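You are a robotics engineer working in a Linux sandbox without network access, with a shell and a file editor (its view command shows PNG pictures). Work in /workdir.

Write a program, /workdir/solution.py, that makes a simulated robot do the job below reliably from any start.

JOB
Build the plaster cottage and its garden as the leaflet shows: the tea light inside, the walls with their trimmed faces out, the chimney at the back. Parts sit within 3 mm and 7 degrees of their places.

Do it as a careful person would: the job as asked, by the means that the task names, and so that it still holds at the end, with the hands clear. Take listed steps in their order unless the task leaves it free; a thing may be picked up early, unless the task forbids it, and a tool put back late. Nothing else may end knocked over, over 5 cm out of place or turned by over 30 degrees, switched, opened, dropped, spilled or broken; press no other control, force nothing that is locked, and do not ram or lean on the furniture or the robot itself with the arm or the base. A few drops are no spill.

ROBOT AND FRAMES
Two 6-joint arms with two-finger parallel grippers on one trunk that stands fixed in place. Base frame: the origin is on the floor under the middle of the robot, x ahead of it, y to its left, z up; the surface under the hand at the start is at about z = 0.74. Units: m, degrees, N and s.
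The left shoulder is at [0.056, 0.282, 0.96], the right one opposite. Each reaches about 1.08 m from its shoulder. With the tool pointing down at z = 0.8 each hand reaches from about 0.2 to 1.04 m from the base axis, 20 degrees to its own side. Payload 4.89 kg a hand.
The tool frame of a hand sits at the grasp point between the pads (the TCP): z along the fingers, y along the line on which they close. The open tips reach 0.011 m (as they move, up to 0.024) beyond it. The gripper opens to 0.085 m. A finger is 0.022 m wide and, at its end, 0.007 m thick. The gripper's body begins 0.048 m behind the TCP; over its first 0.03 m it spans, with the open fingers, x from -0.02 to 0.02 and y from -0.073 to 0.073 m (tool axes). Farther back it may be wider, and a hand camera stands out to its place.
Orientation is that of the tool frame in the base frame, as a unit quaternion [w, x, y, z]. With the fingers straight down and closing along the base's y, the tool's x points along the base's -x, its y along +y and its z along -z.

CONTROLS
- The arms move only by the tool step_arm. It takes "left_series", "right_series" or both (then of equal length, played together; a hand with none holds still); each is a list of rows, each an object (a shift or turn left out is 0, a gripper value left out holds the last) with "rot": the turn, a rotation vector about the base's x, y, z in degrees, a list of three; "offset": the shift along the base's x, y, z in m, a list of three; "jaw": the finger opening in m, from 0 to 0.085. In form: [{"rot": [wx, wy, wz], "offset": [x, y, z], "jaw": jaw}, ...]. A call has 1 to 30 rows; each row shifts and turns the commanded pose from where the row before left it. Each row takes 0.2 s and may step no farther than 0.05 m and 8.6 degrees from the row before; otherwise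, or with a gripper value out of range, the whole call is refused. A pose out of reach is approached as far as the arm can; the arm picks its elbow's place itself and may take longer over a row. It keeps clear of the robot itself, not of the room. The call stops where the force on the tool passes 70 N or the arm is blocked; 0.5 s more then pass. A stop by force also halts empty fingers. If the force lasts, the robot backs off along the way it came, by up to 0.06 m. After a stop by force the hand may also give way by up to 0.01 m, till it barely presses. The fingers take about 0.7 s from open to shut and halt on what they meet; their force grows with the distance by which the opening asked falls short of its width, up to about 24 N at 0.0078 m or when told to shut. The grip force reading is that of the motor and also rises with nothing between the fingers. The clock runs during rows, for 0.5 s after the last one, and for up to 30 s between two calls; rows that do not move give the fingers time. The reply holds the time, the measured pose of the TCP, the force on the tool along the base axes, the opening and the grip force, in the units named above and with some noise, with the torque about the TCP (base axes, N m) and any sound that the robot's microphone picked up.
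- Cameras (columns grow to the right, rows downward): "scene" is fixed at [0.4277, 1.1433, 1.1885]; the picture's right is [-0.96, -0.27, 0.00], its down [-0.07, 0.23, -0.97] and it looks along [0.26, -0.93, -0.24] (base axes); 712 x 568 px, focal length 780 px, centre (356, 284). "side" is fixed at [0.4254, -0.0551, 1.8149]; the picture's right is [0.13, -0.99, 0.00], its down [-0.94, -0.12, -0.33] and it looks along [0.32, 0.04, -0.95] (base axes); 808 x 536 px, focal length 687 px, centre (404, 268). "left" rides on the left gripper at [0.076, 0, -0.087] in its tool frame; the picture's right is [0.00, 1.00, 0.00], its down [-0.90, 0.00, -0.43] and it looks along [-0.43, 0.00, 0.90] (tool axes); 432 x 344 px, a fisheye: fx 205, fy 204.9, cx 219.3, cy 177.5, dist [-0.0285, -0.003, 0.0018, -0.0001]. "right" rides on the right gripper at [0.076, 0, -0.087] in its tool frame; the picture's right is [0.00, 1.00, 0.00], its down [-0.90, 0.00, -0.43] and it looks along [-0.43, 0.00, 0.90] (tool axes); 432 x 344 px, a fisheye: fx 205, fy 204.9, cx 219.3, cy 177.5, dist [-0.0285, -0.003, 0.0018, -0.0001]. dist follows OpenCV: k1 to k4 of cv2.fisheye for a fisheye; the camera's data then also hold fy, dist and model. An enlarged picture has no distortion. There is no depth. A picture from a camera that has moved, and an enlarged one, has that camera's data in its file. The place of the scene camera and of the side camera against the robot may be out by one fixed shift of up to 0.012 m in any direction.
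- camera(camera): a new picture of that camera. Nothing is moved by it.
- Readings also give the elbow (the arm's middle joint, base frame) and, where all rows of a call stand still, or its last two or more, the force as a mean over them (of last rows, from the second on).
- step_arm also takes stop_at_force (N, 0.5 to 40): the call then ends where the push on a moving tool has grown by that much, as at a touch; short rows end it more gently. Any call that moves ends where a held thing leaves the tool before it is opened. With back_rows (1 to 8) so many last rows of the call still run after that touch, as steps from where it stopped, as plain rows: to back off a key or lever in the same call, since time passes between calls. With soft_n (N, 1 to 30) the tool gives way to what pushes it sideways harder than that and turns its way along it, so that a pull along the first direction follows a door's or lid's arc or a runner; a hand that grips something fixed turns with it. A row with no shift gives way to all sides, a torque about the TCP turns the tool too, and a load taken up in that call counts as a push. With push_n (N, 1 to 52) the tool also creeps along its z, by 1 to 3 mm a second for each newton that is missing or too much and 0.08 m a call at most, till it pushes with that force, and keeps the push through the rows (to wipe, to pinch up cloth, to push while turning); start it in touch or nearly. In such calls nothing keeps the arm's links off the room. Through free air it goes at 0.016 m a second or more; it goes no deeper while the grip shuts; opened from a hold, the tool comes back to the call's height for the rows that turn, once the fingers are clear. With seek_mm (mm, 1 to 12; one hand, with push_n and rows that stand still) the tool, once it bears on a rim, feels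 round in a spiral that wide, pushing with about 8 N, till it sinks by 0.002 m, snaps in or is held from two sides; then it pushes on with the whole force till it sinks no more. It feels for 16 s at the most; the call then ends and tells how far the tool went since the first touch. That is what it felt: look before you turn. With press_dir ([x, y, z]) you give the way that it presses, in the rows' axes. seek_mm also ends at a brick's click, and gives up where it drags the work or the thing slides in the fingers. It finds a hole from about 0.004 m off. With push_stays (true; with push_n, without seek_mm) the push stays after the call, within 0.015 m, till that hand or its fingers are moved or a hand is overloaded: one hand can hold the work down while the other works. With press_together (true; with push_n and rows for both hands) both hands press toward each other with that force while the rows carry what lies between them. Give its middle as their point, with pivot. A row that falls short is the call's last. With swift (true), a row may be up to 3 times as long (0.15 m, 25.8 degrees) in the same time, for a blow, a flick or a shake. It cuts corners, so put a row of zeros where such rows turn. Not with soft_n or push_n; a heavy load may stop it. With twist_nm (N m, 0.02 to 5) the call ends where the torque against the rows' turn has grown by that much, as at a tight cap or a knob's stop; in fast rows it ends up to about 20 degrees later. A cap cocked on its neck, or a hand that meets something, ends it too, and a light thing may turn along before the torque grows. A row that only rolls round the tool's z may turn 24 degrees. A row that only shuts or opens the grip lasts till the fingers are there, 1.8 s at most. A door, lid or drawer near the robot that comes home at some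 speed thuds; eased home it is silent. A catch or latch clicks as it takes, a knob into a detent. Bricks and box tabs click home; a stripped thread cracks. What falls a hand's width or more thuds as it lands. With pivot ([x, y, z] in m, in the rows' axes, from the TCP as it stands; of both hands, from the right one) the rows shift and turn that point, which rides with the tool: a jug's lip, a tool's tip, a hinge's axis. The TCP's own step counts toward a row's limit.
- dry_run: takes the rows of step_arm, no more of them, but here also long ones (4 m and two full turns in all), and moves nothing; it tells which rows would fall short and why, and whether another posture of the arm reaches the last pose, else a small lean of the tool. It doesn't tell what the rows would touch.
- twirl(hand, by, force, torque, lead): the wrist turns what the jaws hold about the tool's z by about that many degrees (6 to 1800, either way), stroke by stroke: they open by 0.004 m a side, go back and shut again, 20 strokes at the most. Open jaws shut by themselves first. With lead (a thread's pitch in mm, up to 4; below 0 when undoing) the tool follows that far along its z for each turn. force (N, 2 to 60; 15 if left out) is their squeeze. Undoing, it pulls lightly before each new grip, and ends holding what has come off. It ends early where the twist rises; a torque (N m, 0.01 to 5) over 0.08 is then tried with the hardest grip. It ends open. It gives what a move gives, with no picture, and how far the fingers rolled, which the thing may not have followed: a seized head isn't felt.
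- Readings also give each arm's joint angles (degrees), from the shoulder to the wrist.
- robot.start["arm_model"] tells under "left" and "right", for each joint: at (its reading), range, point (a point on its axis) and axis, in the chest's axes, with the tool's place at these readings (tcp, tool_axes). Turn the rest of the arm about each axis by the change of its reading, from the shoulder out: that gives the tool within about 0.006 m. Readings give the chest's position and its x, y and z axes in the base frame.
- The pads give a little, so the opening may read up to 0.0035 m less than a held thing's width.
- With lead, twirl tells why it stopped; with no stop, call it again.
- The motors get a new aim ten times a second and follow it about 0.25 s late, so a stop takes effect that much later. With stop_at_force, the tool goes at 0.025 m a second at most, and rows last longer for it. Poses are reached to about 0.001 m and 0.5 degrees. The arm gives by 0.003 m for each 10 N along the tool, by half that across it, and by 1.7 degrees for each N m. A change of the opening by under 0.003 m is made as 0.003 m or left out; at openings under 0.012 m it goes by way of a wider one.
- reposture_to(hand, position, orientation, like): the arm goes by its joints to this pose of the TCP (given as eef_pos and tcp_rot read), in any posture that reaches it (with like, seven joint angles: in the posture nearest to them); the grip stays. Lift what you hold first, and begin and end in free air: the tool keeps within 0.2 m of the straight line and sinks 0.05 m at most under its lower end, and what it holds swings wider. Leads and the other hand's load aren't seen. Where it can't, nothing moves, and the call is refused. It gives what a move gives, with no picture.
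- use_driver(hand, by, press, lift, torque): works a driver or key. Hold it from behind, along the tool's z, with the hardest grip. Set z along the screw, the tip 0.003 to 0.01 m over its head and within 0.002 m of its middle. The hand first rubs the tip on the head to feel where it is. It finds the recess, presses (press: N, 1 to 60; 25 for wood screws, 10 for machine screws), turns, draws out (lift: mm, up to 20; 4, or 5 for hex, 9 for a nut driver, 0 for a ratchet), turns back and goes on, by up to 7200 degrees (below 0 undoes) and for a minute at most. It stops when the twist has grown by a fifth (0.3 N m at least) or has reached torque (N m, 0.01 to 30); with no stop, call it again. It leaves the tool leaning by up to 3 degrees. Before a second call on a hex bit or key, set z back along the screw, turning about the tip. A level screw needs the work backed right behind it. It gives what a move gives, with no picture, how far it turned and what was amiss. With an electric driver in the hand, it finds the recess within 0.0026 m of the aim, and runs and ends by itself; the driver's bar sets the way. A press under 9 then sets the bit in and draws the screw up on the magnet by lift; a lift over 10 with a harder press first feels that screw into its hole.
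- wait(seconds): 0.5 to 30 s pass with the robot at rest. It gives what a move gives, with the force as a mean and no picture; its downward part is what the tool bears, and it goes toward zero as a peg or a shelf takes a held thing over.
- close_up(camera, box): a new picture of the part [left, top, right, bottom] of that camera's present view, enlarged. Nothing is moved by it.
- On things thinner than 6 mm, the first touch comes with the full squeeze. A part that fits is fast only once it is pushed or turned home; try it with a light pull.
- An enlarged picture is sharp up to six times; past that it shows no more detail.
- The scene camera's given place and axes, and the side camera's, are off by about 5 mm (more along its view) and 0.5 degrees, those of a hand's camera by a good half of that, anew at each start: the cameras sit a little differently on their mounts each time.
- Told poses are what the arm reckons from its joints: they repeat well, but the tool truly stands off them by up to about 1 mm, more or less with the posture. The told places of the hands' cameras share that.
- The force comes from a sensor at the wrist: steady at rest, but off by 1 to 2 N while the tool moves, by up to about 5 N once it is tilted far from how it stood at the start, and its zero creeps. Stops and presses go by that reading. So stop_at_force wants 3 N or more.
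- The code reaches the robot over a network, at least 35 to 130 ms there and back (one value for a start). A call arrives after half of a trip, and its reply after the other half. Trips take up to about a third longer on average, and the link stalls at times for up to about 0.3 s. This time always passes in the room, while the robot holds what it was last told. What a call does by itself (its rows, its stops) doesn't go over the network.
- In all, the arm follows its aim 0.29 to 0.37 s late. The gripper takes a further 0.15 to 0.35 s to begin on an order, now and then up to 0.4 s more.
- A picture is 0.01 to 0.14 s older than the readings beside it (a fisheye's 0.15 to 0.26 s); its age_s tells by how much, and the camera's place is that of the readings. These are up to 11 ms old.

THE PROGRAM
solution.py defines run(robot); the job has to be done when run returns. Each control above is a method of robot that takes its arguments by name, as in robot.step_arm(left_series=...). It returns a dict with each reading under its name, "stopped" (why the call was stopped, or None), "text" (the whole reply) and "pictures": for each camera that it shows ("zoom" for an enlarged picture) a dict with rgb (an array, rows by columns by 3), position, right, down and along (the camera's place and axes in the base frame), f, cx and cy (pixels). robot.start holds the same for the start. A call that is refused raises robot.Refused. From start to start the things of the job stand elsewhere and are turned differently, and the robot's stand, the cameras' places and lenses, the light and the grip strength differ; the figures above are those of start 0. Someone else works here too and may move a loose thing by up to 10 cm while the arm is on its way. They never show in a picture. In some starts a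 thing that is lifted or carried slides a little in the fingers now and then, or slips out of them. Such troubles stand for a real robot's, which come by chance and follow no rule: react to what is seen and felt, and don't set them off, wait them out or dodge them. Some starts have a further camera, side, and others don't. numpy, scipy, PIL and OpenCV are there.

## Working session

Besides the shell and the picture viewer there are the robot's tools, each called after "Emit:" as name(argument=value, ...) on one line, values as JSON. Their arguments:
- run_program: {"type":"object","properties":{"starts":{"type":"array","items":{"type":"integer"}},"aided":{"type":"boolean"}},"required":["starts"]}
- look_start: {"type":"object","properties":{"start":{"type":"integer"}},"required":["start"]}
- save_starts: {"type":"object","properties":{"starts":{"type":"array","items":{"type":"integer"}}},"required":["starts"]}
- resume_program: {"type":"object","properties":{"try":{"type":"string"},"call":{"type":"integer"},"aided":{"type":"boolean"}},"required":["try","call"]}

Start 0 reads:
t: 0.0
left_eef_pos: [0.6299, 0.2695, 1.0644]
left_tcp_rot: [0.0, 0.0, 1.0, 0.0]
left_force: [0.0, 0.0, 0.0]
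left_torque: [0.0, 0.0, 0.0]
left_gripper_width: 0.0852
left_grip_force: 0.1
left_joint angles: [1.6, 12.0, 0.0, 88.2, 100.2, 90.0, 1.6]
left_elbow: [0.148, 0.4102, 1.3761]
right_eef_pos: [0.6472, -0.3505, 1.0233]
right_tcp_rot: [0.0, 0.0, 1.0, 0.0]
right_force: [0.0, 0.0, 0.0]
right_torque: [0.0, 0.0, 0.0]
right_gripper_width: 0.0852
right_grip_force: 0.1
right_joint angles: [-6.3, 13.5, 0.0, 92.5, 106.0, 90.0, -6.3]
right_elbow: [0.1588, -0.4239, 1.3731]
chest position: [-0.0001, -0.0001, 0.9599]
chest axes: [[1.0, -0.0002, 0.0], [0.0002, 1.0, 0.0], [0.0, 0.0, 1.0]]
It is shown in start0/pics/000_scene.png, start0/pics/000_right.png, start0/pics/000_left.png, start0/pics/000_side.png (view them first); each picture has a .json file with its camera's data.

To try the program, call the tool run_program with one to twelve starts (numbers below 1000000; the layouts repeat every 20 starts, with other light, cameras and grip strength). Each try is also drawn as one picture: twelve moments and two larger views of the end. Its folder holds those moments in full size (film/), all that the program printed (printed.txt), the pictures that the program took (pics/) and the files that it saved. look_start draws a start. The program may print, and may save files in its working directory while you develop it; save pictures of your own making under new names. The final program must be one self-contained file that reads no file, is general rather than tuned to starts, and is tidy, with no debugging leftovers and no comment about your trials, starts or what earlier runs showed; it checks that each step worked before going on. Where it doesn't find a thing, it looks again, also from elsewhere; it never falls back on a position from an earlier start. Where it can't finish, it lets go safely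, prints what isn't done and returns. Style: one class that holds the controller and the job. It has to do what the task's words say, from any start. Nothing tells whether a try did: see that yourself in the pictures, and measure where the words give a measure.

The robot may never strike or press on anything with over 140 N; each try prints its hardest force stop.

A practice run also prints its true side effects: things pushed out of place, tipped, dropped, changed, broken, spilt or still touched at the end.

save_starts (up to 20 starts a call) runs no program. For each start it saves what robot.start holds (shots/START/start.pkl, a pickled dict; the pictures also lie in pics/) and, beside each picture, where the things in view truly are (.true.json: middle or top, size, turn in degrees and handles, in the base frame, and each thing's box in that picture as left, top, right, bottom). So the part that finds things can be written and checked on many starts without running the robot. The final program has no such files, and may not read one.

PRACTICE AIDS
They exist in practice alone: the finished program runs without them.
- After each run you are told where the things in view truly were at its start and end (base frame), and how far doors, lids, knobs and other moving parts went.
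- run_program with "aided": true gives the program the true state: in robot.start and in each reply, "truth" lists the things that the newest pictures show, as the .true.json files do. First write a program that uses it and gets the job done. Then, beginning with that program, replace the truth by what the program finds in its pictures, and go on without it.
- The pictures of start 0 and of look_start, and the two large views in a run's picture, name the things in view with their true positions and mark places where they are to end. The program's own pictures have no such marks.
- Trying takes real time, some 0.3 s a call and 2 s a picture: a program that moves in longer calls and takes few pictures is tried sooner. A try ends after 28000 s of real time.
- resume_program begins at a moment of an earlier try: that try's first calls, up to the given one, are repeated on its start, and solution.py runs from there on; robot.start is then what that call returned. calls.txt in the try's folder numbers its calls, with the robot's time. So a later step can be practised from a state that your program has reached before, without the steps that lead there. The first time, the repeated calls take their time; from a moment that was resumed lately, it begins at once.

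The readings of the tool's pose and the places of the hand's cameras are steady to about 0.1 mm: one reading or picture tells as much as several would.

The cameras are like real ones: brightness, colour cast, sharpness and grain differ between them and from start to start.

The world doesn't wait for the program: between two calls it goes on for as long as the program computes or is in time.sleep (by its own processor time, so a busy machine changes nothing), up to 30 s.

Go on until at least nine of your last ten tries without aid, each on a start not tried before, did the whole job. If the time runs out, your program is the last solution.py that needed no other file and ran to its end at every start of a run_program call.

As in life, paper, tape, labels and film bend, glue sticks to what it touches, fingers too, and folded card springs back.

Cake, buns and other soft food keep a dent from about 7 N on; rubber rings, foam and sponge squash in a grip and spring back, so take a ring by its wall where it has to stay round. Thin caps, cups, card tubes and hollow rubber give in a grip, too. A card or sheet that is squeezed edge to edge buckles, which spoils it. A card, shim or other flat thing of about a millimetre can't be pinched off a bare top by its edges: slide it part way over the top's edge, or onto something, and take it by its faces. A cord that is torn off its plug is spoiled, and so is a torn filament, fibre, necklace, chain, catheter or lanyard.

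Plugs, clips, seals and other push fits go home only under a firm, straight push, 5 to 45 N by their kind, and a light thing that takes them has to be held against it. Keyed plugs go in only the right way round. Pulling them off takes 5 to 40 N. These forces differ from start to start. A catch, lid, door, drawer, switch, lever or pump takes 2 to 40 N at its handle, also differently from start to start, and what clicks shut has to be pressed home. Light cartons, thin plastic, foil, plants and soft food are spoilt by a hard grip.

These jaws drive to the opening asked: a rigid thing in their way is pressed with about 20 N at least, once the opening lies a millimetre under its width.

```bash
cd /workdir; ls -laR . | head -60; cat start0/pics/*.json; nproc; free -g; python3 -c "import cv2, scipy, numpy, sys; print(cv2.__version__, scipy.__version__, numpy.__version__, sys.version)"; pip list 2>/dev/null
```

```text
.:
total 16
drwxr-xr-x  4 agent agent 4096 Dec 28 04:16 .
drwxr-xr-x 22 root  root  4096 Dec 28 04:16 ..
drwxr-xr-x  2 agent agent 4096 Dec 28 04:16 pics
drwxr-xr-x  3 agent agent 4096 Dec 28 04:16 start0

./pics:
total 8
drwxr-xr-x 2 agent agent 4096 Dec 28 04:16 .
drwxr-xr-x 4 agent agent 4096 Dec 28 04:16 ..

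./start0:
total 12
drwxr-xr-x 3 agent agent 4096 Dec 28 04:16 .
drwxr-xr-x 4 agent agent 4096 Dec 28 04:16 ..
drwxr-xr-x 2 agent agent 4096 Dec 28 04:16 pics

./start0/pics:
total 1660
drwxr-xr-x 2 agent agent   4096 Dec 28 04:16 .
drwxr-xr-x 3 agent agent   4096 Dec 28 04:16 ..
-rw-r--r-- 1 agent agent    271 Jan  1  1970 000_left.json
-rw-r--r-- 1 agent agent 216939 Jan  1  1970 000_left.png
-rw-r--r-- 1 agent agent    270 Jan  1  1970 000_right.json
-rw-r--r-- 1 agent agent 245476 Jan  1  1970 000_right.png
-rw-r--r-- 1 agent agent    199 Jan  1  1970 000_scene.json
-rw-r--r-- 1 agent agent 521283 Jan  1  1970 000_scene.png
-rw-r--r-- 1 agent agent    198 Jan  1  1970 000_side.json
-rw-r--r-- 1 agent agent 685920 Jan  1  1970 000_side.png
{"position": [0.5535, 0.2695, 1.1512], "right": [0.0018, 1.0, 0.0021], "down": [0.9031, -0.0026, 0.4293], "along": [0.4293, 0.0011, -0.9031], "f": 205.0, "cx": 219.3, "cy": 177.5, "fy": 204.9, "dist": [-0.0285, -0.003, 0.0018, -0.0001], "model": "fisheye", "age_s": 0.18}{"position": [0.5703, -0.351, 1.111], "right": [0.0018, 1.0, 0.0014], "down": [0.9031, -0.0022, 0.4293], "along": [0.4293, 0.0005, -0.9031], "f": 205.0, "cx": 219.3, "cy": 177.5, "fy": 204.9, "dist": [-0.0285, -0.003, 0.0018, -0.0001], "model": "fisheye", "age_s": 0.21}{"position": [0.4277, 1.1433, 1.1885], "right": [-0.9624, -0.2717, 0.0], "down": [-0.0656, 0.2322, -0.9704], "along": [0.2637, -0.9339, -0.2413], "f": 780.3, "cx": 356.0, "cy": 284.0, "age_s": 0.028}{"position": [0.4254, -0.0551, 1.8149], "right": [0.1287, -0.9917, 0.0], "down": [-0.9379, -0.1217, -0.325], "along": [0.3223, 0.0418, -0.9457], "f": 686.9, "cx": 404.0, "cy": 268.0, "age_s": 0.039}2
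               total        used        free      shared  buff/cache   available
Mem:               3           0           3           0           0           3
Swap:              0           0           0
4.12.0 1.16.1 2.3.5 3.13.15 (main, Aug  5 2026, 12:25:43) [GCC 15.3.0]
```

View /workdir/start0/pics/000_scene.png

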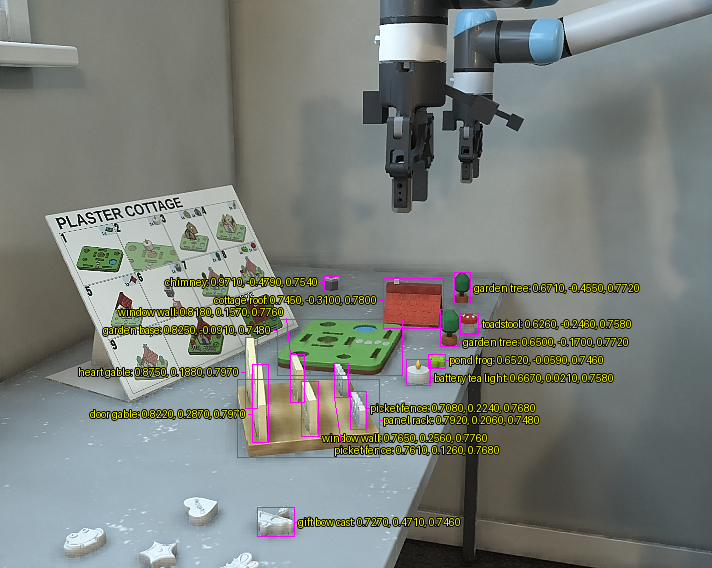

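View /workdir/start0/pics/000_side.png

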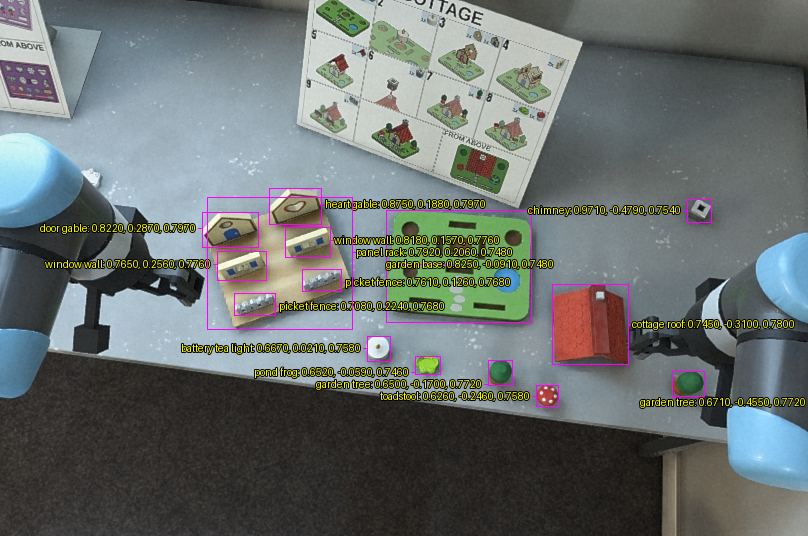

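View /workdir/start0/pics/000_left.png

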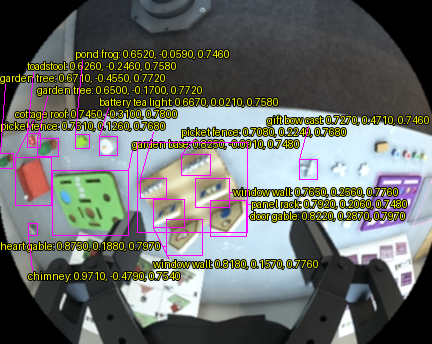

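View /workdir/start0/pics/000_right.png

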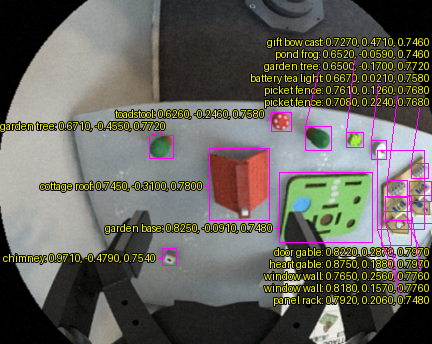

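Emit:
save_starts(starts=[0,1,2,3,4,5,6,7,8,9,10,11,12,13,14,15,16,17,18,19])

```text
shots/0: start.pkl, pics/000_scene.true.json, pics/000_right.true.json, pics/000_left.true.json, pics/000_side.true.json
shots/1: start.pkl, pics/000_scene.true.json, pics/000_right.true.json, pics/000_left.true.json, pics/000_side.true.json
shots/2: start.pkl, pics/000_scene.true.json, pics/000_right.true.json, pics/000_left.true.json, pics/000_side.true.json
shots/3: start.pkl, pics/000_scene.true.json, pics/000_right.true.json, pics/000_left.true.json, pics/000_side.true.json
shots/4: start.pkl, pics/000_scene.true.json, pics/000_right.true.json, pics/000_left.true.json, pics/000_side.true.json
shots/5: start.pkl, pics/000_scene.true.json, pics/000_right.true.json, pics/000_left.true.json, pics/000_side.true.json
shots/6: start.pkl, pics/000_scene.true.json, pics/000_right.true.json, pics/000_left.true.json, pics/000_side.true.json
shots/7: start.pkl, pics/000_scene.true.json, pics/000_right.true.json, pics/000_left.true.json, pics/000_side.true.json
shots/8: start.pkl, pics/000_scene.true.json, pics/000_right.true.json, pics/000_left.true.json, pics/000_side.true.json
shots/9: start.pkl, pics/000_scene.true.json, pics/000_right.true.json, pics/000_left.true.json, pics/000_side.true.json
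shots/10: start.pkl, pics/000_scene.true.json, pics/000_right.true.json, pics/000_left.true.json, pics/000_side.true.json
shots/11: start.pkl, pics/000_scene.true.json, pics/000_right.true.json, pics/000_left.true.json, pics/000_side.true.json
shots/12: start.pkl, pics/000_scene.true.json, pics/000_right.true.json, pics/000_left.true.json, pics/000_side.true.json
shots/13: start.pkl, pics/000_scene.true.json, pics/000_right.true.json, pics/000_left.true.json, pics/000_side.true.json
shots/14: start.pkl, pics/000_scene.true.json, pics/000_right.true.json, pics/000_left.true.json, pics/000_side.true.json
shots/15: start.pkl, pics/000_scene.true.json, pics/000_right.true.json, pics/000_left.true.json, pics/000_side.true.json
shots/16: start.pkl, pics/000_scene.true.json, pics/000_right.true.json, pics/000_left.true.json, pics/000_side.true.json
shots/17: start.pkl, pics/000_scene.true.json, pics/000_right.true.json, pics/000_left.true.json, pics/000_side.true.json
shots/18: start.pkl, pics/000_scene.true.json, pics/000_right.true.json, pics/000_left.true.json, pics/000_side.true.json
shots/19: start.pkl, pics/000_scene.true.json, pics/000_right.true.json, pics/000_left.true.json, pics/000_side.true.json
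```

```bash
cd /workdir; ls shots shots/0 shots/0/pics; cat shots/0/pics/*side*.true.json
```

```text
shots:
0
1
10
11
12
13
14
15
16
17
18
19
2
3
4
5
6
7
8
9

shots/0:
pics
start.pkl

shots/0/pics:
000_left.json
000_left.png
000_left.true.json
000_right.json
000_right.png
000_right.true.json
000_scene.json
000_scene.png
000_scene.true.json
000_side.json
000_side.png
000_side.true.json
{"time_s": 0.0, "things": [{"name": "garden base", "centre": [0.825, -0.091, 0.748], "size": [0.23, 0.176, 0.016], "yaw": -87.0, "tilt": 0, "foot_top_z": [0.74, 0.756], "box": [386, 210, 531, 322]}, {"name": "door gable", "centre": [0.822, 0.287, 0.797], "size": [0.08, 0.01, 0.098], "yaw": -61.0, "tilt": 0, "foot_top_z": [0.748, 0.846], "box": [202, 212, 258, 247]}, {"name": "heart gable", "centre": [0.875, 0.188, 0.797], "size": [0.08, 0.01, 0.098], "yaw": -61.0, "tilt": 0, "foot_top_z": [0.748, 0.846], "box": [269, 188, 321, 224]}, {"name": "window wall", "centre": [0.765, 0.256, 0.776], "size": [0.068, 0.01, 0.056], "yaw": -61.0, "tilt": 0, "foot_top_z": [0.748, 0.804], "box": [217, 251, 266, 280]}, {"name": "picket fence", "centre": [0.708, 0.224, 0.768], "size": [0.061, 0.008, 0.039], "yaw": -61.0, "tilt": 0, "foot_top_z": [0.748, 0.787], "box": [234, 293, 275, 315]}, {"name": "window wall", "centre": [0.818, 0.157, 0.776], "size": [0.068, 0.01, 0.056], "yaw": -61.0, "tilt": 0, "foot_top_z": [0.748, 0.804], "box": [285, 227, 330, 257]}, {"name": "picket fence", "centre": [0.761, 0.126, 0.768], "size": [0.061, 0.008, 0.039], "yaw": -61.0, "tilt": 0, "foot_top_z": [0.748, 0.787], "box": [302, 269, 341, 291]}, {"name": "cottage roof", "centre": [0.745, -0.31, 0.78], "size": [0.114, 0.108, 0.08], "yaw": -84.0, "tilt": 0, "foot_top_z": [0.74, 0.82], "box": [552, 284, 628, 364]}, {"name":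 "chimney", "centre": [0.971, -0.479, 0.754], "size": [0.025, 0.025, 0.028], "yaw": 64.0, "tilt": 0, "foot_top_z": [0.74, 0.768], "box": [687, 199, 711, 222]}, {"name": "battery tea light", "centre": [0.667, 0.021, 0.758], "size": [0.036, 0.036, 0.035], "yaw": -141.0, "tilt": 0, "foot_top_z": [0.74, 0.775], "box": [367, 336, 390, 361]}, {"name": "garden tree", "centre": [0.65, -0.17, 0.772], "size": [0.033, 0.033, 0.064], "yaw": 34.0, "tilt": 0, "foot_top_z": [0.74, 0.804], "box": [488, 360, 512, 385]}, {"name": "garden tree", "centre": [0.671, -0.455, 0.772], "size": [0.033, 0.033, 0.064], "yaw": -132.0, "tilt": 0, "foot_top_z": [0.74, 0.804], "box": [672, 371, 704, 396]}, {"name": "toadstool", "centre": [0.626, -0.246, 0.758], "size": [0.032, 0.032, 0.036], "yaw": -36.0, "tilt": 0, "foot_top_z": [0.74, 0.776], "box": [536, 385, 558, 406]}, {"name": "pond frog", "centre": [0.652, -0.059, 0.746], "size": [0.038, 0.028, 0.012], "yaw": 97.0, "tilt": 0, "foot_top_z": [0.74, 0.752], "box": [415, 356, 440, 374]}, {"name": "panel rack", "centre": [0.792, 0.206, 0.748], "size": [0.2, 0.17, 0.016], "yaw": -61.0, "tilt": 0, "foot_top_z": [0.74, 0.756], "box": [207, 197, 352, 329]}, {"name": "gift bow cast", "centre": [0.727, 0.471, 0.746], "size": [0.041, 0.041, 0.013], "yaw": -75.0, "tilt": 0, "foot_top_z": [0.74, 0.753]}]}
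```

```bash
cd /workdir; cat > dump.py <<'E'
import pickle, json, glob, numpy as np
np.set_printoptions(precision=3, suppress=True, linewidth=200)
s=pickle.load(open('shots/0/start.pkl','rb'))
for k,v in s.items():
    if k!='pictures': print(k, v)
for i in range(20):
    s=pickle.load(open(f'shots/{i}/start.pkl','rb'))
    print('----',i, list(s['pictures']), s['left_eef_pos'], s['right_eef_pos'])
    for c in ('scene','side'):
        if c in s['pictures']:
            p=s['pictures'][c]; print(c,p['rgb'].shape,p['position'],p['along'],p['f'])
    seen={}
    for f in sorted(glob.glob(f'shots/{i}/pics/*.true.json')):
        for t in json.load(open(f))['things']:
            seen[(t['name'],tuple(t['centre']))]=t
    for k in sorted(seen): 
        t=seen[k]
        if i<4: print('   ',t['name'],t['centre'],t['size'],t['yaw'])
E
python3 dump.py
python3 - <<'E'
import cv2,numpy as np
for cam in ('side','scene'):
  for k in range(2):
    ims=[]
    for i in range(10*k,10*k+10):
        im=cv2.imread(f'/workdir/shots/{i}/pics/000_{cam}.png')
        if im is None: im=np.zeros((400,600,3),np.uint8)
        im=cv2.resize(im,(600,420),interpolation=cv2.INTER_AREA); cv2.putText(im,str(i),(5,25),0,1,(0,255,255),2); ims.append(im)
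    ims+= [ims[0]*0]*2
    cv2.imwrite(f'/workdir/m_{cam}{k}.png',np.vstack([np.hstack(ims[r*3:r*3+3]) for r in range(4)]))
E
```

```text
stopped None
text t: 0.0
left_eef_pos: [0.6299, 0.2695, 1.0644]
left_tcp_rot: [0.0, 0.0, 1.0, 0.0]
left_force: [0.0, 0.0, 0.0]
left_torque: [0.0, 0.0, 0.0]
left_gripper_width: 0.0852
left_grip_force: 0.1
left_joint angles: [1.6, 12.0, 0.0, 88.2, 100.2, 90.0, 1.6]
left_elbow: [0.148, 0.4102, 1.3761]
right_eef_pos: [0.6472, -0.3505, 1.0233]
right_tcp_rot: [0.0, 0.0, 1.0, 0.0]
right_force: [0.0, 0.0, 0.0]
right_torque: [0.0, 0.0, 0.0]
right_gripper_width: 0.0852
right_grip_force: 0.1
right_joint angles: [-6.3, 13.5, 0.0, 92.5, 106.0, 90.0, -6.3]
right_elbow: [0.1588, -0.4239, 1.3731]
chest position: [-0.0001, -0.0001, 0.9599]
chest axes: [[1.0, -0.0002, 0.0], [0.0002, 1.0, 0.0], [0.0, 0.0, 1.0]]
t 0.0
left_eef_pos [0.6299, 0.2695, 1.0644]
left_tcp_rot [0.0, 0.0, 1.0, 0.0]
left_force [0.0, 0.0, 0.0]
left_torque [0.0, 0.0, 0.0]
left_gripper_width 0.0852
left_grip_force 0.1
left_joint angles [1.6, 12.0, 0.0, 88.2, 100.2, 90.0, 1.6]
left_elbow [0.148, 0.4102, 1.3761]
right_eef_pos [0.6472, -0.3505, 1.0233]
right_tcp_rot [0.0, 0.0, 1.0, 0.0]
right_force [0.0, 0.0, 0.0]
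right_torque [0.0, 0.0, 0.0]
right_gripper_width 0.0852
right_grip_force 0.1
right_joint angles [-6.3, 13.5, 0.0, 92.5, 106.0, 90.0, -6.3]
right_elbow [0.1588, -0.4239, 1.3731]
chest position [-0.0001, -0.0001, 0.9599]
chest axes [[1.0, -0.0002, 0.0], [0.0002, 1.0, 0.0], [0.0, 0.0, 1.0]]
arm_model {'left': {'at': [1.64, 11.97, 0.0, 88.24, 100.2, 90.02, 1.63], 'range': [[-170.0, 170.0], [-95.0, 112.0], [0.0, 0.0], [2.0, 164.0], [-66.0, 273.0], [-170.0, 170.0], [-175.0, 175.0]], 'point': [[0.06, 0.42, 0.0], [0.0561, 0.2821, 0.0], [0.0561, 0.2821, 0.0], [0.1479, 0.4105, 0.4158], [0.5335, 0.3994, 0.3463], [0.5299, 0.2725, 0.3463], [0.6298, 0.2697, 0.2463]], 'axis': [[0.0, 0.0, -1.0], [0.0286, 0.9996, 0.0], [0.0, 0.0, 0.0], [0.0286, 0.9996, 0.0], [-0.0286, -0.9996, 0.0], [0.9996, -0.0286, -0.0001], [0.0001, -0.0004, 1.0]], 'slides': [False, False, False, False, False, False, False], 'tcp': [0.6298, 0.2697, 0.1043], 'tool_axes': [[-1.0, 0.0002, 0.0001], [0.0002, 1.0, 0.0004], [-0.0001, 0.0004, -1.0]]}, 'right': {'at': [-6.34, 13.48, 0.0, 92.48, 105.95, 90.0, -6.35], 'range': [[-170.0, 170.0], [-95.0, 112.0], [0.0, 0.0], [2.0, 164.0], [-66.0, 273.0], [-170.0, 170.0], [-175.0, 175.0]], 'point': [[0.06, -0.42, 0.0], [0.0752, -0.2828, 0.0], [0.0752, -0.2828, 0.0], [0.1592, -0.424, 0.4133], [0.5338, -0.4656, 0.3055], [0.5479, -0.3394, 0.3055], [0.6472, -0.3504, 0.2055]], 'axis': [[0.0, 0.0, 1.0], [0.1104, 0.9939, 0.0], [0.0, 0.0, 0.0], [0.1104, 0.9939, 0.0], [-0.1104, -0.9939, 0.0], [-0.9939, 0.1104, 0.0001], [-0.0001, 0.0, -1.0]], 'slides': [False, False, False, False, False, False, False], 'tcp': [0.6472, -0.3504, 0.0635], 'tool_axes': [[-1.0, -0.0001, 0.0001], [-0.0001, 1.0, 0.0], [-0.0001, 0.0, -1.0]]}}
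---- 0 ['scene', 'right', 'left', 'side'] [0.6299, 0.2695, 1.0644] [0.6472, -0.3505, 1.0233]
scene (568, 712, 3) [0.428 1.143 1.188] [ 0.264 -0.934 -0.241] 780.3
side (536, 808, 3) [ 0.425 -0.055  1.815] [ 0.322  0.042 -0.946] 686.9
    battery tea light [0.667, 0.021, 0.758] [0.036, 0.036, 0.035] -141.0
    chimney [0.971, -0.479, 0.754] [0.025, 0.025, 0.028] 64.0
    cottage roof [0.745, -0.31, 0.78] [0.114, 0.108, 0.08] -84.0
    door gable [0.822, 0.287, 0.797] [0.08, 0.01, 0.098] -61.0
    garden base [0.825, -0.091, 0.748] [0.23, 0.176, 0.016] -87.0
    garden tree [0.65, -0.17, 0.772] [0.033, 0.033, 0.064] 34.0
    garden tree [0.671, -0.455, 0.772] [0.033, 0.033, 0.064] -132.0
    gift bow cast [0.727, 0.471, 0.746] [0.041, 0.041, 0.013] -75.0
    heart gable [0.875, 0.188, 0.797] [0.08, 0.01, 0.098] -61.0
    panel rack [0.792, 0.206, 0.748] [0.2, 0.17, 0.016] -61.0
    picket fence [0.708, 0.224, 0.768] [0.061, 0.008, 0.039] -61.0
    picket fence [0.761, 0.126, 0.768] [0.061, 0.008, 0.039] -61.0
    pond frog [0.652, -0.059, 0.746] [0.038, 0.028, 0.012] 97.0
    toadstool [0.626, -0.246, 0.758] [0.032, 0.032, 0.036] -36.0
    window wall [0.765, 0.256, 0.776] [0.068, 0.01, 0.056] -61.0
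    window wall [0.818, 0.157, 0.776] [0.068, 0.01, 0.056] -61.0
---- 1 ['scene', 'right', 'left', 'side'] [0.5214, 0.206, 1.0565] [0.5658, -0.238, 1.0243]
scene (568, 712, 3) [0.274 0.573 1.065] [ 0.553 -0.803 -0.223] 780.3
side (536, 808, 3) [ 0.662 -0.463  1.766] [ 0.129  0.306 -0.943] 564.1
    battery tea light [0.712, -0.134, 0.758] [0.036, 0.036, 0.035] -131.0
    chimney [0.946, -0.525, 0.754] [0.025, 0.025, 0.028] -87.0
    cottage roof [0.876, -0.421, 0.78] [0.114, 0.108, 0.08] 4.0
    door gable [0.892, 0.119, 0.797] [0.08, 0.01, 0.098] -95.0
    garden base [0.868, -0.186, 0.748] [0.23, 0.176, 0.016] 96.0
    garden tree [0.734, -0.359, 0.772] [0.033, 0.033, 0.064] -173.0
    garden tree [0.763, -0.523, 0.772] [0.033, 0.033, 0.064] 166.0
    gift bow cast [0.727, 0.371, 0.746] [0.041, 0.041, 0.013] -75.0
    heart gable [0.882, 0.007, 0.797] [0.08, 0.01, 0.098] -95.0
    picket fence [0.752, 0.019, 0.768] [0.061, 0.008, 0.039] -95.0
    picket fence [0.762, 0.13, 0.768] [0.061, 0.008, 0.039] -95.0
    pond frog [0.725, -0.292, 0.746] [0.038, 0.028, 0.012] 75.0
    toadstool [0.682, -0.063, 0.758] [0.032, 0.032, 0.036] -173.0
    window wall [0.817, 0.013, 0.776] [0.068, 0.01, 0.056] -95.0
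    window wall [0.827, 0.124, 0.776] [0.068, 0.01, 0.056] -95.0
---- 2 ['scene', 'right', 'left', 'side'] [0.6193, 0.1845, 1.0468] [0.5151, -0.3239, 1.0354]
scene (568, 712, 3) [0.365 0.606 1.143] [ 0.315 -0.88  -0.355] 751.2
side (536, 808, 3) [ 0.474 -0.218  1.813] [ 0.193  0.052 -0.98 ] 669.9
    battery tea light [0.595, -0.108, 0.758] [0.036, 0.036, 0.035] -57.0
    chimney [0.82, -0.482, 0.754] [0.025, 0.025, 0.028] 11.0
    cottage roof [0.687, -0.58, 0.78] [0.114, 0.108, 0.08] 108.0
    door gable [0.722, 0.157, 0.797] [0.08, 0.01, 0.098] -80.0
    garden base [0.756, -0.179, 0.748] [0.23, 0.176, 0.016] -76.0
    garden tree [0.886, -0.52, 0.772] [0.033, 0.033, 0.064] 89.0
    garden tree [0.939, -0.513, 0.772] [0.033, 0.033, 0.064] 78.0
    gift bow cast [0.677, 0.371, 0.746] [0.041, 0.041, 0.013] -75.0
    heart gable [0.741, 0.047, 0.797] [0.08, 0.01, 0.098] -80.0
    panel rack [0.668, 0.091, 0.748] [0.2, 0.17, 0.016] -80.0
    picket fence [0.594, 0.135, 0.768] [0.061, 0.008, 0.039] -80.0
    picket fence [0.613, 0.024, 0.768] [0.061, 0.008, 0.039] -80.0
    pond frog [0.598, -0.22, 0.746] [0.038, 0.028, 0.012] -32.0
    toadstool [0.894, -0.449, 0.758] [0.032, 0.032, 0.036] -104.0
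    window wall [0.658, 0.146, 0.776] [0.068, 0.01, 0.056] -80.0
    window wall [0.677, 0.036, 0.776] [0.068, 0.01, 0.056] -80.0
---- 3 ['scene', 'right', 'left', 'side'] [0.5388, 0.1549, 1.0692] [0.5429, -0.3227, 1.0447]
scene (568, 712, 3) [0.114 0.641 1.073] [ 0.551 -0.803 -0.227] 780.3
side (536, 808, 3) [ 0.752 -0.075  1.893] [-0.085 -0.086 -0.993] 700.1
    battery tea light [0.584, -0.174, 0.758] [0.036, 0.036, 0.035] 173.0
    chimney [0.947, -0.576, 0.754] [0.025, 0.025, 0.028] 87.0
    cottage roof [0.778, -0.434, 0.78] [0.114, 0.108, 0.08] -62.0
    door gable [0.74, 0.182, 0.797] [0.08, 0.01, 0.098] -108.0
    garden base [0.764, -0.179, 0.748] [0.23, 0.176, 0.016] 89.0
    garden tree [0.584, -0.436, 0.772] [0.033, 0.033, 0.064] -5.0
    garden tree [0.658, -0.544, 0.772] [0.033, 0.033, 0.064] 121.0
    gift bow cast [0.627, 0.421, 0.746] [0.041, 0.041, 0.013] -75.0
    heart gable [0.706, 0.075, 0.797] [0.08, 0.01, 0.098] -108.0
    panel rack [0.661, 0.149, 0.748] [0.2, 0.17, 0.016] -108.0
    picket fence [0.582, 0.116, 0.768] [0.061, 0.008, 0.039] -108.0
    picket fence [0.616, 0.222, 0.768] [0.061, 0.008, 0.039] -108.0
    pond frog [0.626, -0.043, 0.746] [0.038, 0.028, 0.012] 62.0
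    toadstool [0.54, -0.38, 0.758] [0.032, 0.032, 0.036] -143.0
    window wall [0.644, 0.096, 0.776] [0.068, 0.01, 0.056] -108.0
    window wall [0.678, 0.202, 0.776] [0.068, 0.01, 0.056] -108.0
---- 4 ['scene', 'right', 'left', 'side'] [0.6796, 0.2082, 0.9823] [0.5288, -0.1861, 1.035]
scene (568, 712, 3) [0.097 0.448 1.25 ] [ 0.738 -0.549 -0.393] 780.3
side (536, 808, 3) [ 0.248 -0.12   2.106] [ 0.34 -0.02 -0.94] 736.3
---- 5 ['scene', 'right', 'left', 'side'] [0.5409, 0.1471, 1.0701] [0.652, -0.472, 0.9823]
scene (568, 712, 3) [0.501 0.558 1.252] [ 0.253 -0.842 -0.477] 718.2
side (536, 808, 3) [ 0.417 -0.178  2.116] [ 0.252 -0.019 -0.968] 736.3
---- 6 ['scene', 'right', 'left', 'side'] [0.4951, 0.3266, 1.0708] [0.5562, -0.0702, 1.0535]
scene (568, 712, 3) [0.009 1.039 1.167] [ 0.543 -0.807 -0.234] 780.3
side (536, 808, 3) [ 0.276 -0.28   2.146] [ 0.292  0.187 -0.938] 736.3
---- 7 ['scene', 'right', 'left', 'side'] [0.6966, 0.2644, 0.9885] [0.6832, -0.291, 1.0227]
scene (568, 712, 3) [0.242 0.719 1.109] [ 0.505 -0.826 -0.25 ] 643.4
side (536, 808, 3) [0.52  0.075 1.858] [ 0.15  -0.063 -0.987] 551.0
---- 8 ['scene', 'right', 'left', 'side'] [0.518, 0.2142, 0.9874] [0.5043, -0.2451, 1.0426]
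scene (568, 712, 3) [0.565 0.725 1.103] [ 0.122 -0.956 -0.269] 686.6
side (536, 808, 3) [ 0.57  -0.297  1.861] [ 0.201  0.15  -0.968] 685.5
---- 9 ['scene', 'right', 'left', 'side'] [0.523, 0.2827, 1.0177] [0.5106, -0.2316, 1.0274]
scene (568, 712, 3) [0.161 0.614 1.063] [ 0.573 -0.79  -0.218] 631.5
side (536, 808, 3) [ 0.487 -0.025  1.802] [ 0.183 -0.037 -0.983] 522.6
---- 10 ['scene', 'right', 'left', 'side'] [0.6232, 0.1588, 1.0819] [0.6411, -0.3435, 1.0695]
scene (568, 712, 3) [0.694 0.648 1.112] [ 0.043 -0.947 -0.319] 720.6
side (536, 808, 3) [0.633 0.15  1.7  ] [ 0.074 -0.312 -0.947] 586.2
---- 11 ['scene', 'right', 'left', 'side'] [0.6109, 0.1405, 1.0872] [0.5256, -0.2775, 0.9846]
scene (568, 712, 3) [0.44  0.591 1.133] [ 0.304 -0.894 -0.329] 760.2
side (536, 808, 3) [ 0.562 -0.175  1.83 ] [ 0.134 -0.027 -0.991] 633.4
---- 12 ['scene', 'right', 'left', 'side'] [0.5965, 0.2475, 1.0068] [0.6363, -0.322, 1.0393]
scene (568, 712, 3) [0.002 0.9   1.214] [ 0.577 -0.777 -0.252] 780.3
side (536, 808, 3) [ 0.35  -0.111  2.223] [ 0.281 -0.035 -0.959] 736.3
---- 13 ['scene', 'right', 'left', 'side'] [0.6532, 0.298, 1.0838] [0.5268, -0.1913, 1.0601]
scene (568, 712, 3) [0.167 0.754 1.055] [ 0.544 -0.817 -0.189] 780.3
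side (536, 808, 3) [0.495 0.158 1.825] [ 0.188 -0.14  -0.972] 510.7
---- 14 ['scene', 'right', 'left', 'side'] [0.5562, 0.0674, 1.0514] [0.603, -0.3474, 1.0064]
scene (568, 712, 3) [0.426 0.545 1.242] [ 0.35  -0.826 -0.442] 652.7
side (536, 808, 3) [ 0.57  -0.059  1.82 ] [ 0.171 -0.113 -0.979] 594.5
---- 15 ['scene', 'right', 'left', 'side'] [0.6408, 0.356, 0.9849] [0.6003, -0.1434, 0.9972]
scene (568, 712, 3) [0.526 1.196 1.167] [ 0.159 -0.962 -0.224] 780.3
side (536, 808, 3) [0.577 0.085 1.823] [ 0.155 -0.062 -0.986] 625.9
---- 16 ['scene', 'right', 'left', 'side'] [0.6569, 0.2735, 1.0123] [0.5909, -0.2921, 1.0731]
scene (568, 712, 3) [0.087 0.532 1.179] [ 0.683 -0.65  -0.333] 780.3
side (536, 808, 3) [0.463 0.13  1.768] [ 0.224 -0.202 -0.953] 569.9
---- 17 ['scene', 'right', 'left', 'side'] [0.5466, 0.1246, 1.0594] [0.5564, -0.4571, 1.0075]
scene (568, 712, 3) [0.394 0.698 1.101] [ 0.242 -0.928 -0.283] 702.8
side (536, 808, 3) [ 0.124 -0.095  2.148] [ 0.338 -0.059 -0.939] 736.3
---- 18 ['scene', 'right', 'left', 'side'] [0.6421, 0.2994, 1.0033] [0.6728, -0.2488, 1.0038]
scene (568, 712, 3) [0.254 0.677 1.193] [ 0.397 -0.83  -0.391] 748.0
side (536, 808, 3) [ 0.715 -0.112  1.86 ] [-0.097 -0.036 -0.995] 701.7
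---- 19 ['scene', 'right', 'left', 'side'] [0.5905, 0.1383, 1.0808] [0.507, -0.2385, 1.0542]
scene (568, 712, 3) [0.139 0.87  1.366] [ 0.473 -0.768 -0.432] 780.3
side (536, 808, 3) [ 0.484 -0.335  1.81 ] [ 0.268  0.19  -0.945] 688.3
```

View /workdir/m_side0.png

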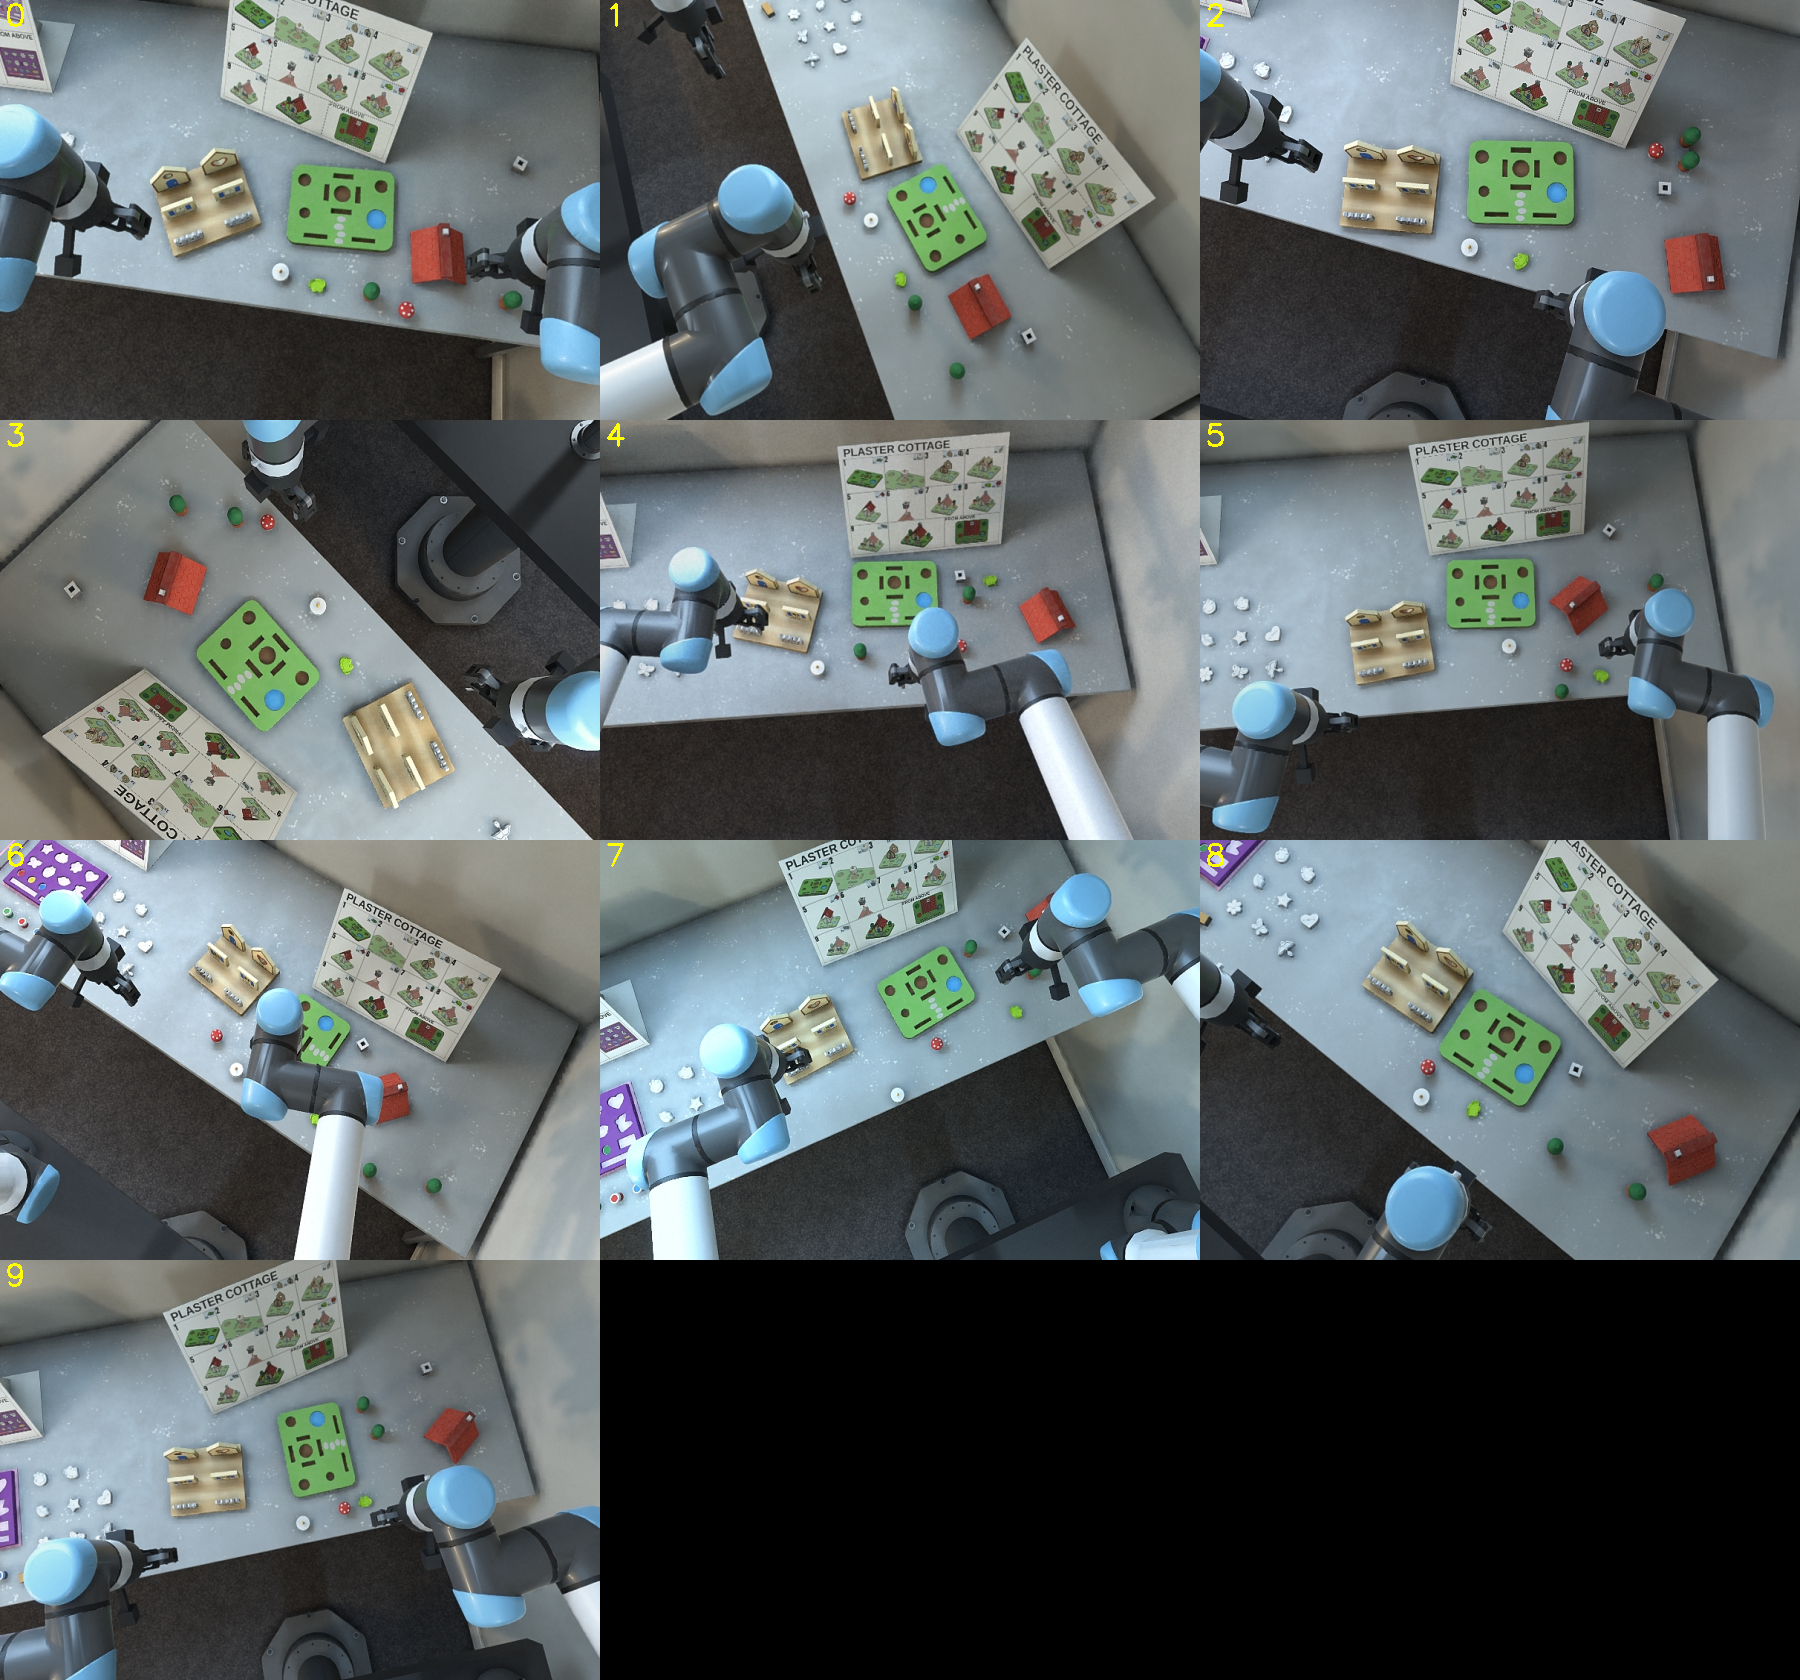

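```bash
cd /workdir; cat > solution.py <<'E'
import numpy as np, cv2, pickle
def save(r,name,key='zoom'):
    p=r['pictures'][key]
    cv2.imwrite(name+'.png',p['rgb'][:,:,::-1])
    pickle.dump(p,open(name+'.pkl','wb'))
    print(name,p['rgb'].shape,{k:v for k,v in p.items() if k!='rgb'})
def run(robot):
    print([a for a in dir(robot) if not a.startswith('_')])
    print(robot.start.keys())
    print(robot.start.get('truth'))
    r=robot.close_up(camera='side',box=[290,0,590,210]); save(r,'x_leaf_side'); print(r['text']); print(r.keys())
    r=robot.close_up(camera='scene',box=[40,180,290,410]); save(r,'x_leaf_scene')
    r=robot.close_up(camera='side',box=[380,200,540,330]); save(r,'x_base_side')
    r=robot.close_up(camera='side',box=[195,180,360,335]); save(r,'x_rack_side')
    r=robot.close_up(camera='scene',box=[230,320,390,460]); save(r,'x_rack_scene')
    r=robot.close_up(camera='scene',box=[370,265,490,390]); save(r,'x_parts_scene')
    r=robot.close_up(camera='right',box=[200,90,400,260]); save(r,'x_right')
    r=robot.close_up(camera='left',box=[140,140,260,260]); save(r,'x_left')
    r=robot.step_arm(right_series=[{'offset':[0,0.04,0]}]*5)
    print(r['text']); print(r.keys(), r['pictures'].keys())
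    r=robot.step_arm(right_series=[{'rot':[0,-7,0]}]*10)
    print(r['text'])
    r=robot.camera(camera='right'); save(r,'x_right_full','right')
    r=robot.close_up(camera='right',box=[140,60,330,210]); save(r,'x_right2')
E
```

```text
(no output)
```

Emit:
run_program(starts=[0], aided=true)

```text
start 0: the program ran to its end; ended at 8 s after 12 calls; force stops 0; side effects: none; picture: runs/002_start0/film.png
truly, at the start (base frame, m): garden base middle [0.825, -0.091, 0.748], turned -87.0 degrees; door gable middle [0.822, 0.287, 0.797], turned -61.0 degrees; heart gable middle [0.875, 0.188, 0.797], turned -61.0 degrees; window wall middle [0.765, 0.256, 0.776], turned -61.0 degrees; picket fence middle [0.708, 0.224, 0.768], turned -61.0 degrees; window wall middle [0.818, 0.157, 0.776], turned -61.0 degrees; picket fence middle [0.761, 0.126, 0.768], turned -61.0 degrees; cottage roof middle [0.745, -0.31, 0.78], turned -84.0 degrees; chimney middle [0.971, -0.479, 0.754], turned 64.0 degrees; battery tea light middle [0.667, 0.021, 0.758], turned -141.0 degrees; garden tree middle [0.65, -0.17, 0.772], turned 34.0 degrees; garden tree middle [0.671, -0.455, 0.772], turned -132.0 degrees; toadstool middle [0.626, -0.246, 0.758], turned -36.0 degrees; pond frog middle [0.652, -0.059, 0.746], turned 97.0 degrees; panel rack middle [0.792, 0.206, 0.748], turned -61.0 degrees; gift bow cast middle [0.727, 0.471, 0.746], turned -75.0 degrees
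truly, at the end (base frame, m): garden base middle [0.825, -0.091, 0.748], turned -87.0 degrees; door gable middle [0.822, 0.287, 0.797], turned -61.0 degrees; heart gable middle [0.875, 0.188, 0.797], turned -61.0 degrees; window wall middle [0.765, 0.256, 0.776], turned -61.0 degrees; picket fence middle [0.708, 0.224, 0.768], turned -61.0 degrees; window wall middle [0.818, 0.157, 0.776], turned -61.0 degrees; picket fence middle [0.761, 0.126, 0.768], turned -61.0 degrees; cottage roof middle [0.745, -0.31, 0.78], turned -84.0 degrees; chimney middle [0.971, -0.479, 0.754], turned 64.0 degrees; battery tea light middle [0.667, 0.021, 0.758], turned -141.0 degrees; garden tree middle [0.65, -0.17, 0.772], turned 34.0 degrees; garden tree middle [0.671, -0.455, 0.772], turned -132.0 degrees; toadstool middle [0.626, -0.246, 0.758], turned -36.0 degrees; pond frog middle [0.652, -0.059, 0.746], turned 97.0 degrees; panel rack middle [0.792, 0.206, 0.748], turned -61.0 degrees; gift bow cast middle [0.727, 0.471, 0.746], turned -75.0 degrees

left_tcp_rot: [0.0, 0.0, 1.0, 0.0]
left_force: [0.2, -0.4, 0.0]
left_torque: [0.05, 0.03, 0.0]
left_gripper_width: 0.0852
left_grip_force: 0.0
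left_joint angles: [1.6, 12.0, 0.0, 88.2, 100.2, 90.0, 1.6]
left_elbow: [0.148, 0.4102, 1.3761]
right_eef_pos: [0.6477, -0.151, 1.0239]
right_tcp_rot: [0.0, 0.0, 1.0, 0.0]
right_force: [0.1, -0.5, -0.2]
right_torque: [0.09, 0.02, 0.01]
right_gripper_width: 0.0852
right_grip_force: 0.1
right_joint angles: [12.6, 20.8, 0.0, 82.7, 103.5, 90.0, 12.6]
right_elbow: [0.206, -0.38, 1.3569]
right joints allow a turn about the tool's z of: [160.0, -180.0]
chest position: [-0.0001, -0.0001, 0.9599]
chest axes: [[1.0, 0.0, 0.0], [0.0, 1.0, 0.0], [0.0, 0.0, 1.0]]
dict_keys(['stopped', 'text', 't', 'left_eef_pos', 'left_tcp_rot', 'left_force', 'left_torque', 'left_gripper_width', 'left_grip_force', 'left_joint angles', 'left_elbow', 'right_eef_pos', 'right_tcp_rot', 'right_force', 'right_torque', 'right_gripper_width', 'right_grip_force', 'right_joint angles', 'right_elbow', "right joints allow a turn about the tool's z of", 'chest position', 'chest axes', 'truth', 'pictures']) dict_keys([])
t: 7.5
left_eef_pos: [0.6298, 0.2697, 1.0644]
left_tcp_rot: [0.0, 0.0, 1.0, 0.0]
left_force: [0.4, -0.2, 0.0]
left_torque: [0.03, 0.07, 0.0]
left_gripper_width: 0.0852
left_grip_force: 0.1
left_joint angles: [1.6, 12.0, 0.0, 88.2, 100.2, 90.0, 1.6]
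left_elbow: [0.148, 0.4102, 1.3761]
right_eef_pos: [0.6469, -0.1504, 1.0228]
right_tcp_rot: [0.574, -0.001, 0.819, 0.003]
right_force: [-5.3, -0.1, 4.1]
right_torque: [0.05, 0.28, 0.1]
right_gripper_width: 0.0852
right_grip_force: 0.0
right_joint angles: [19.4, 25.5, 0.0, 122.3, 216.8, 107.9, 6.9]
right_elbow: [0.2301, -0.3532, 1.3439]
right joints allow a turn about the tool's z of: [160.0, -180.0]
chest position: [-0.0001, -0.0001, 0.9599]
chest axes: [[1.0, 0.0, 0.0], [0.0, 1.0, 0.0], [0.0, 0.0, 1.0]]
x_right_full (344, 432, 3) {'position': array([ 0.5388, -0.151 ,  0.9813]), 'right': array([-0.0024,  1.    ,  0.0052]), 'down': array([-0.0962, -0.0054,  0.9954]), 'along': array([0.9954, 0.0019, 0.0963]), 'f': 205.0, 'cx': 219.3, 'cy': 177.5, 'fy': 204.9, 'dist': array([-0.0285, -0.003 ,  0.0018, -0.0001]), 'model': 'fisheye', 'age_s': 0.211}
x_right2 (432, 432, 3) {'position': array([ 0.5388, -0.151 ,  0.9813]), 'right': array([-0.0024,  1.    ,  0.0052]), 'down': array([-0.0961, -0.0054,  0.9954]), 'along': array([0.9954, 0.0019, 0.0961]), 'f': 365.2, 'cx': 172.5, 'cy': 320.7, 'age_s': 0.217}
```

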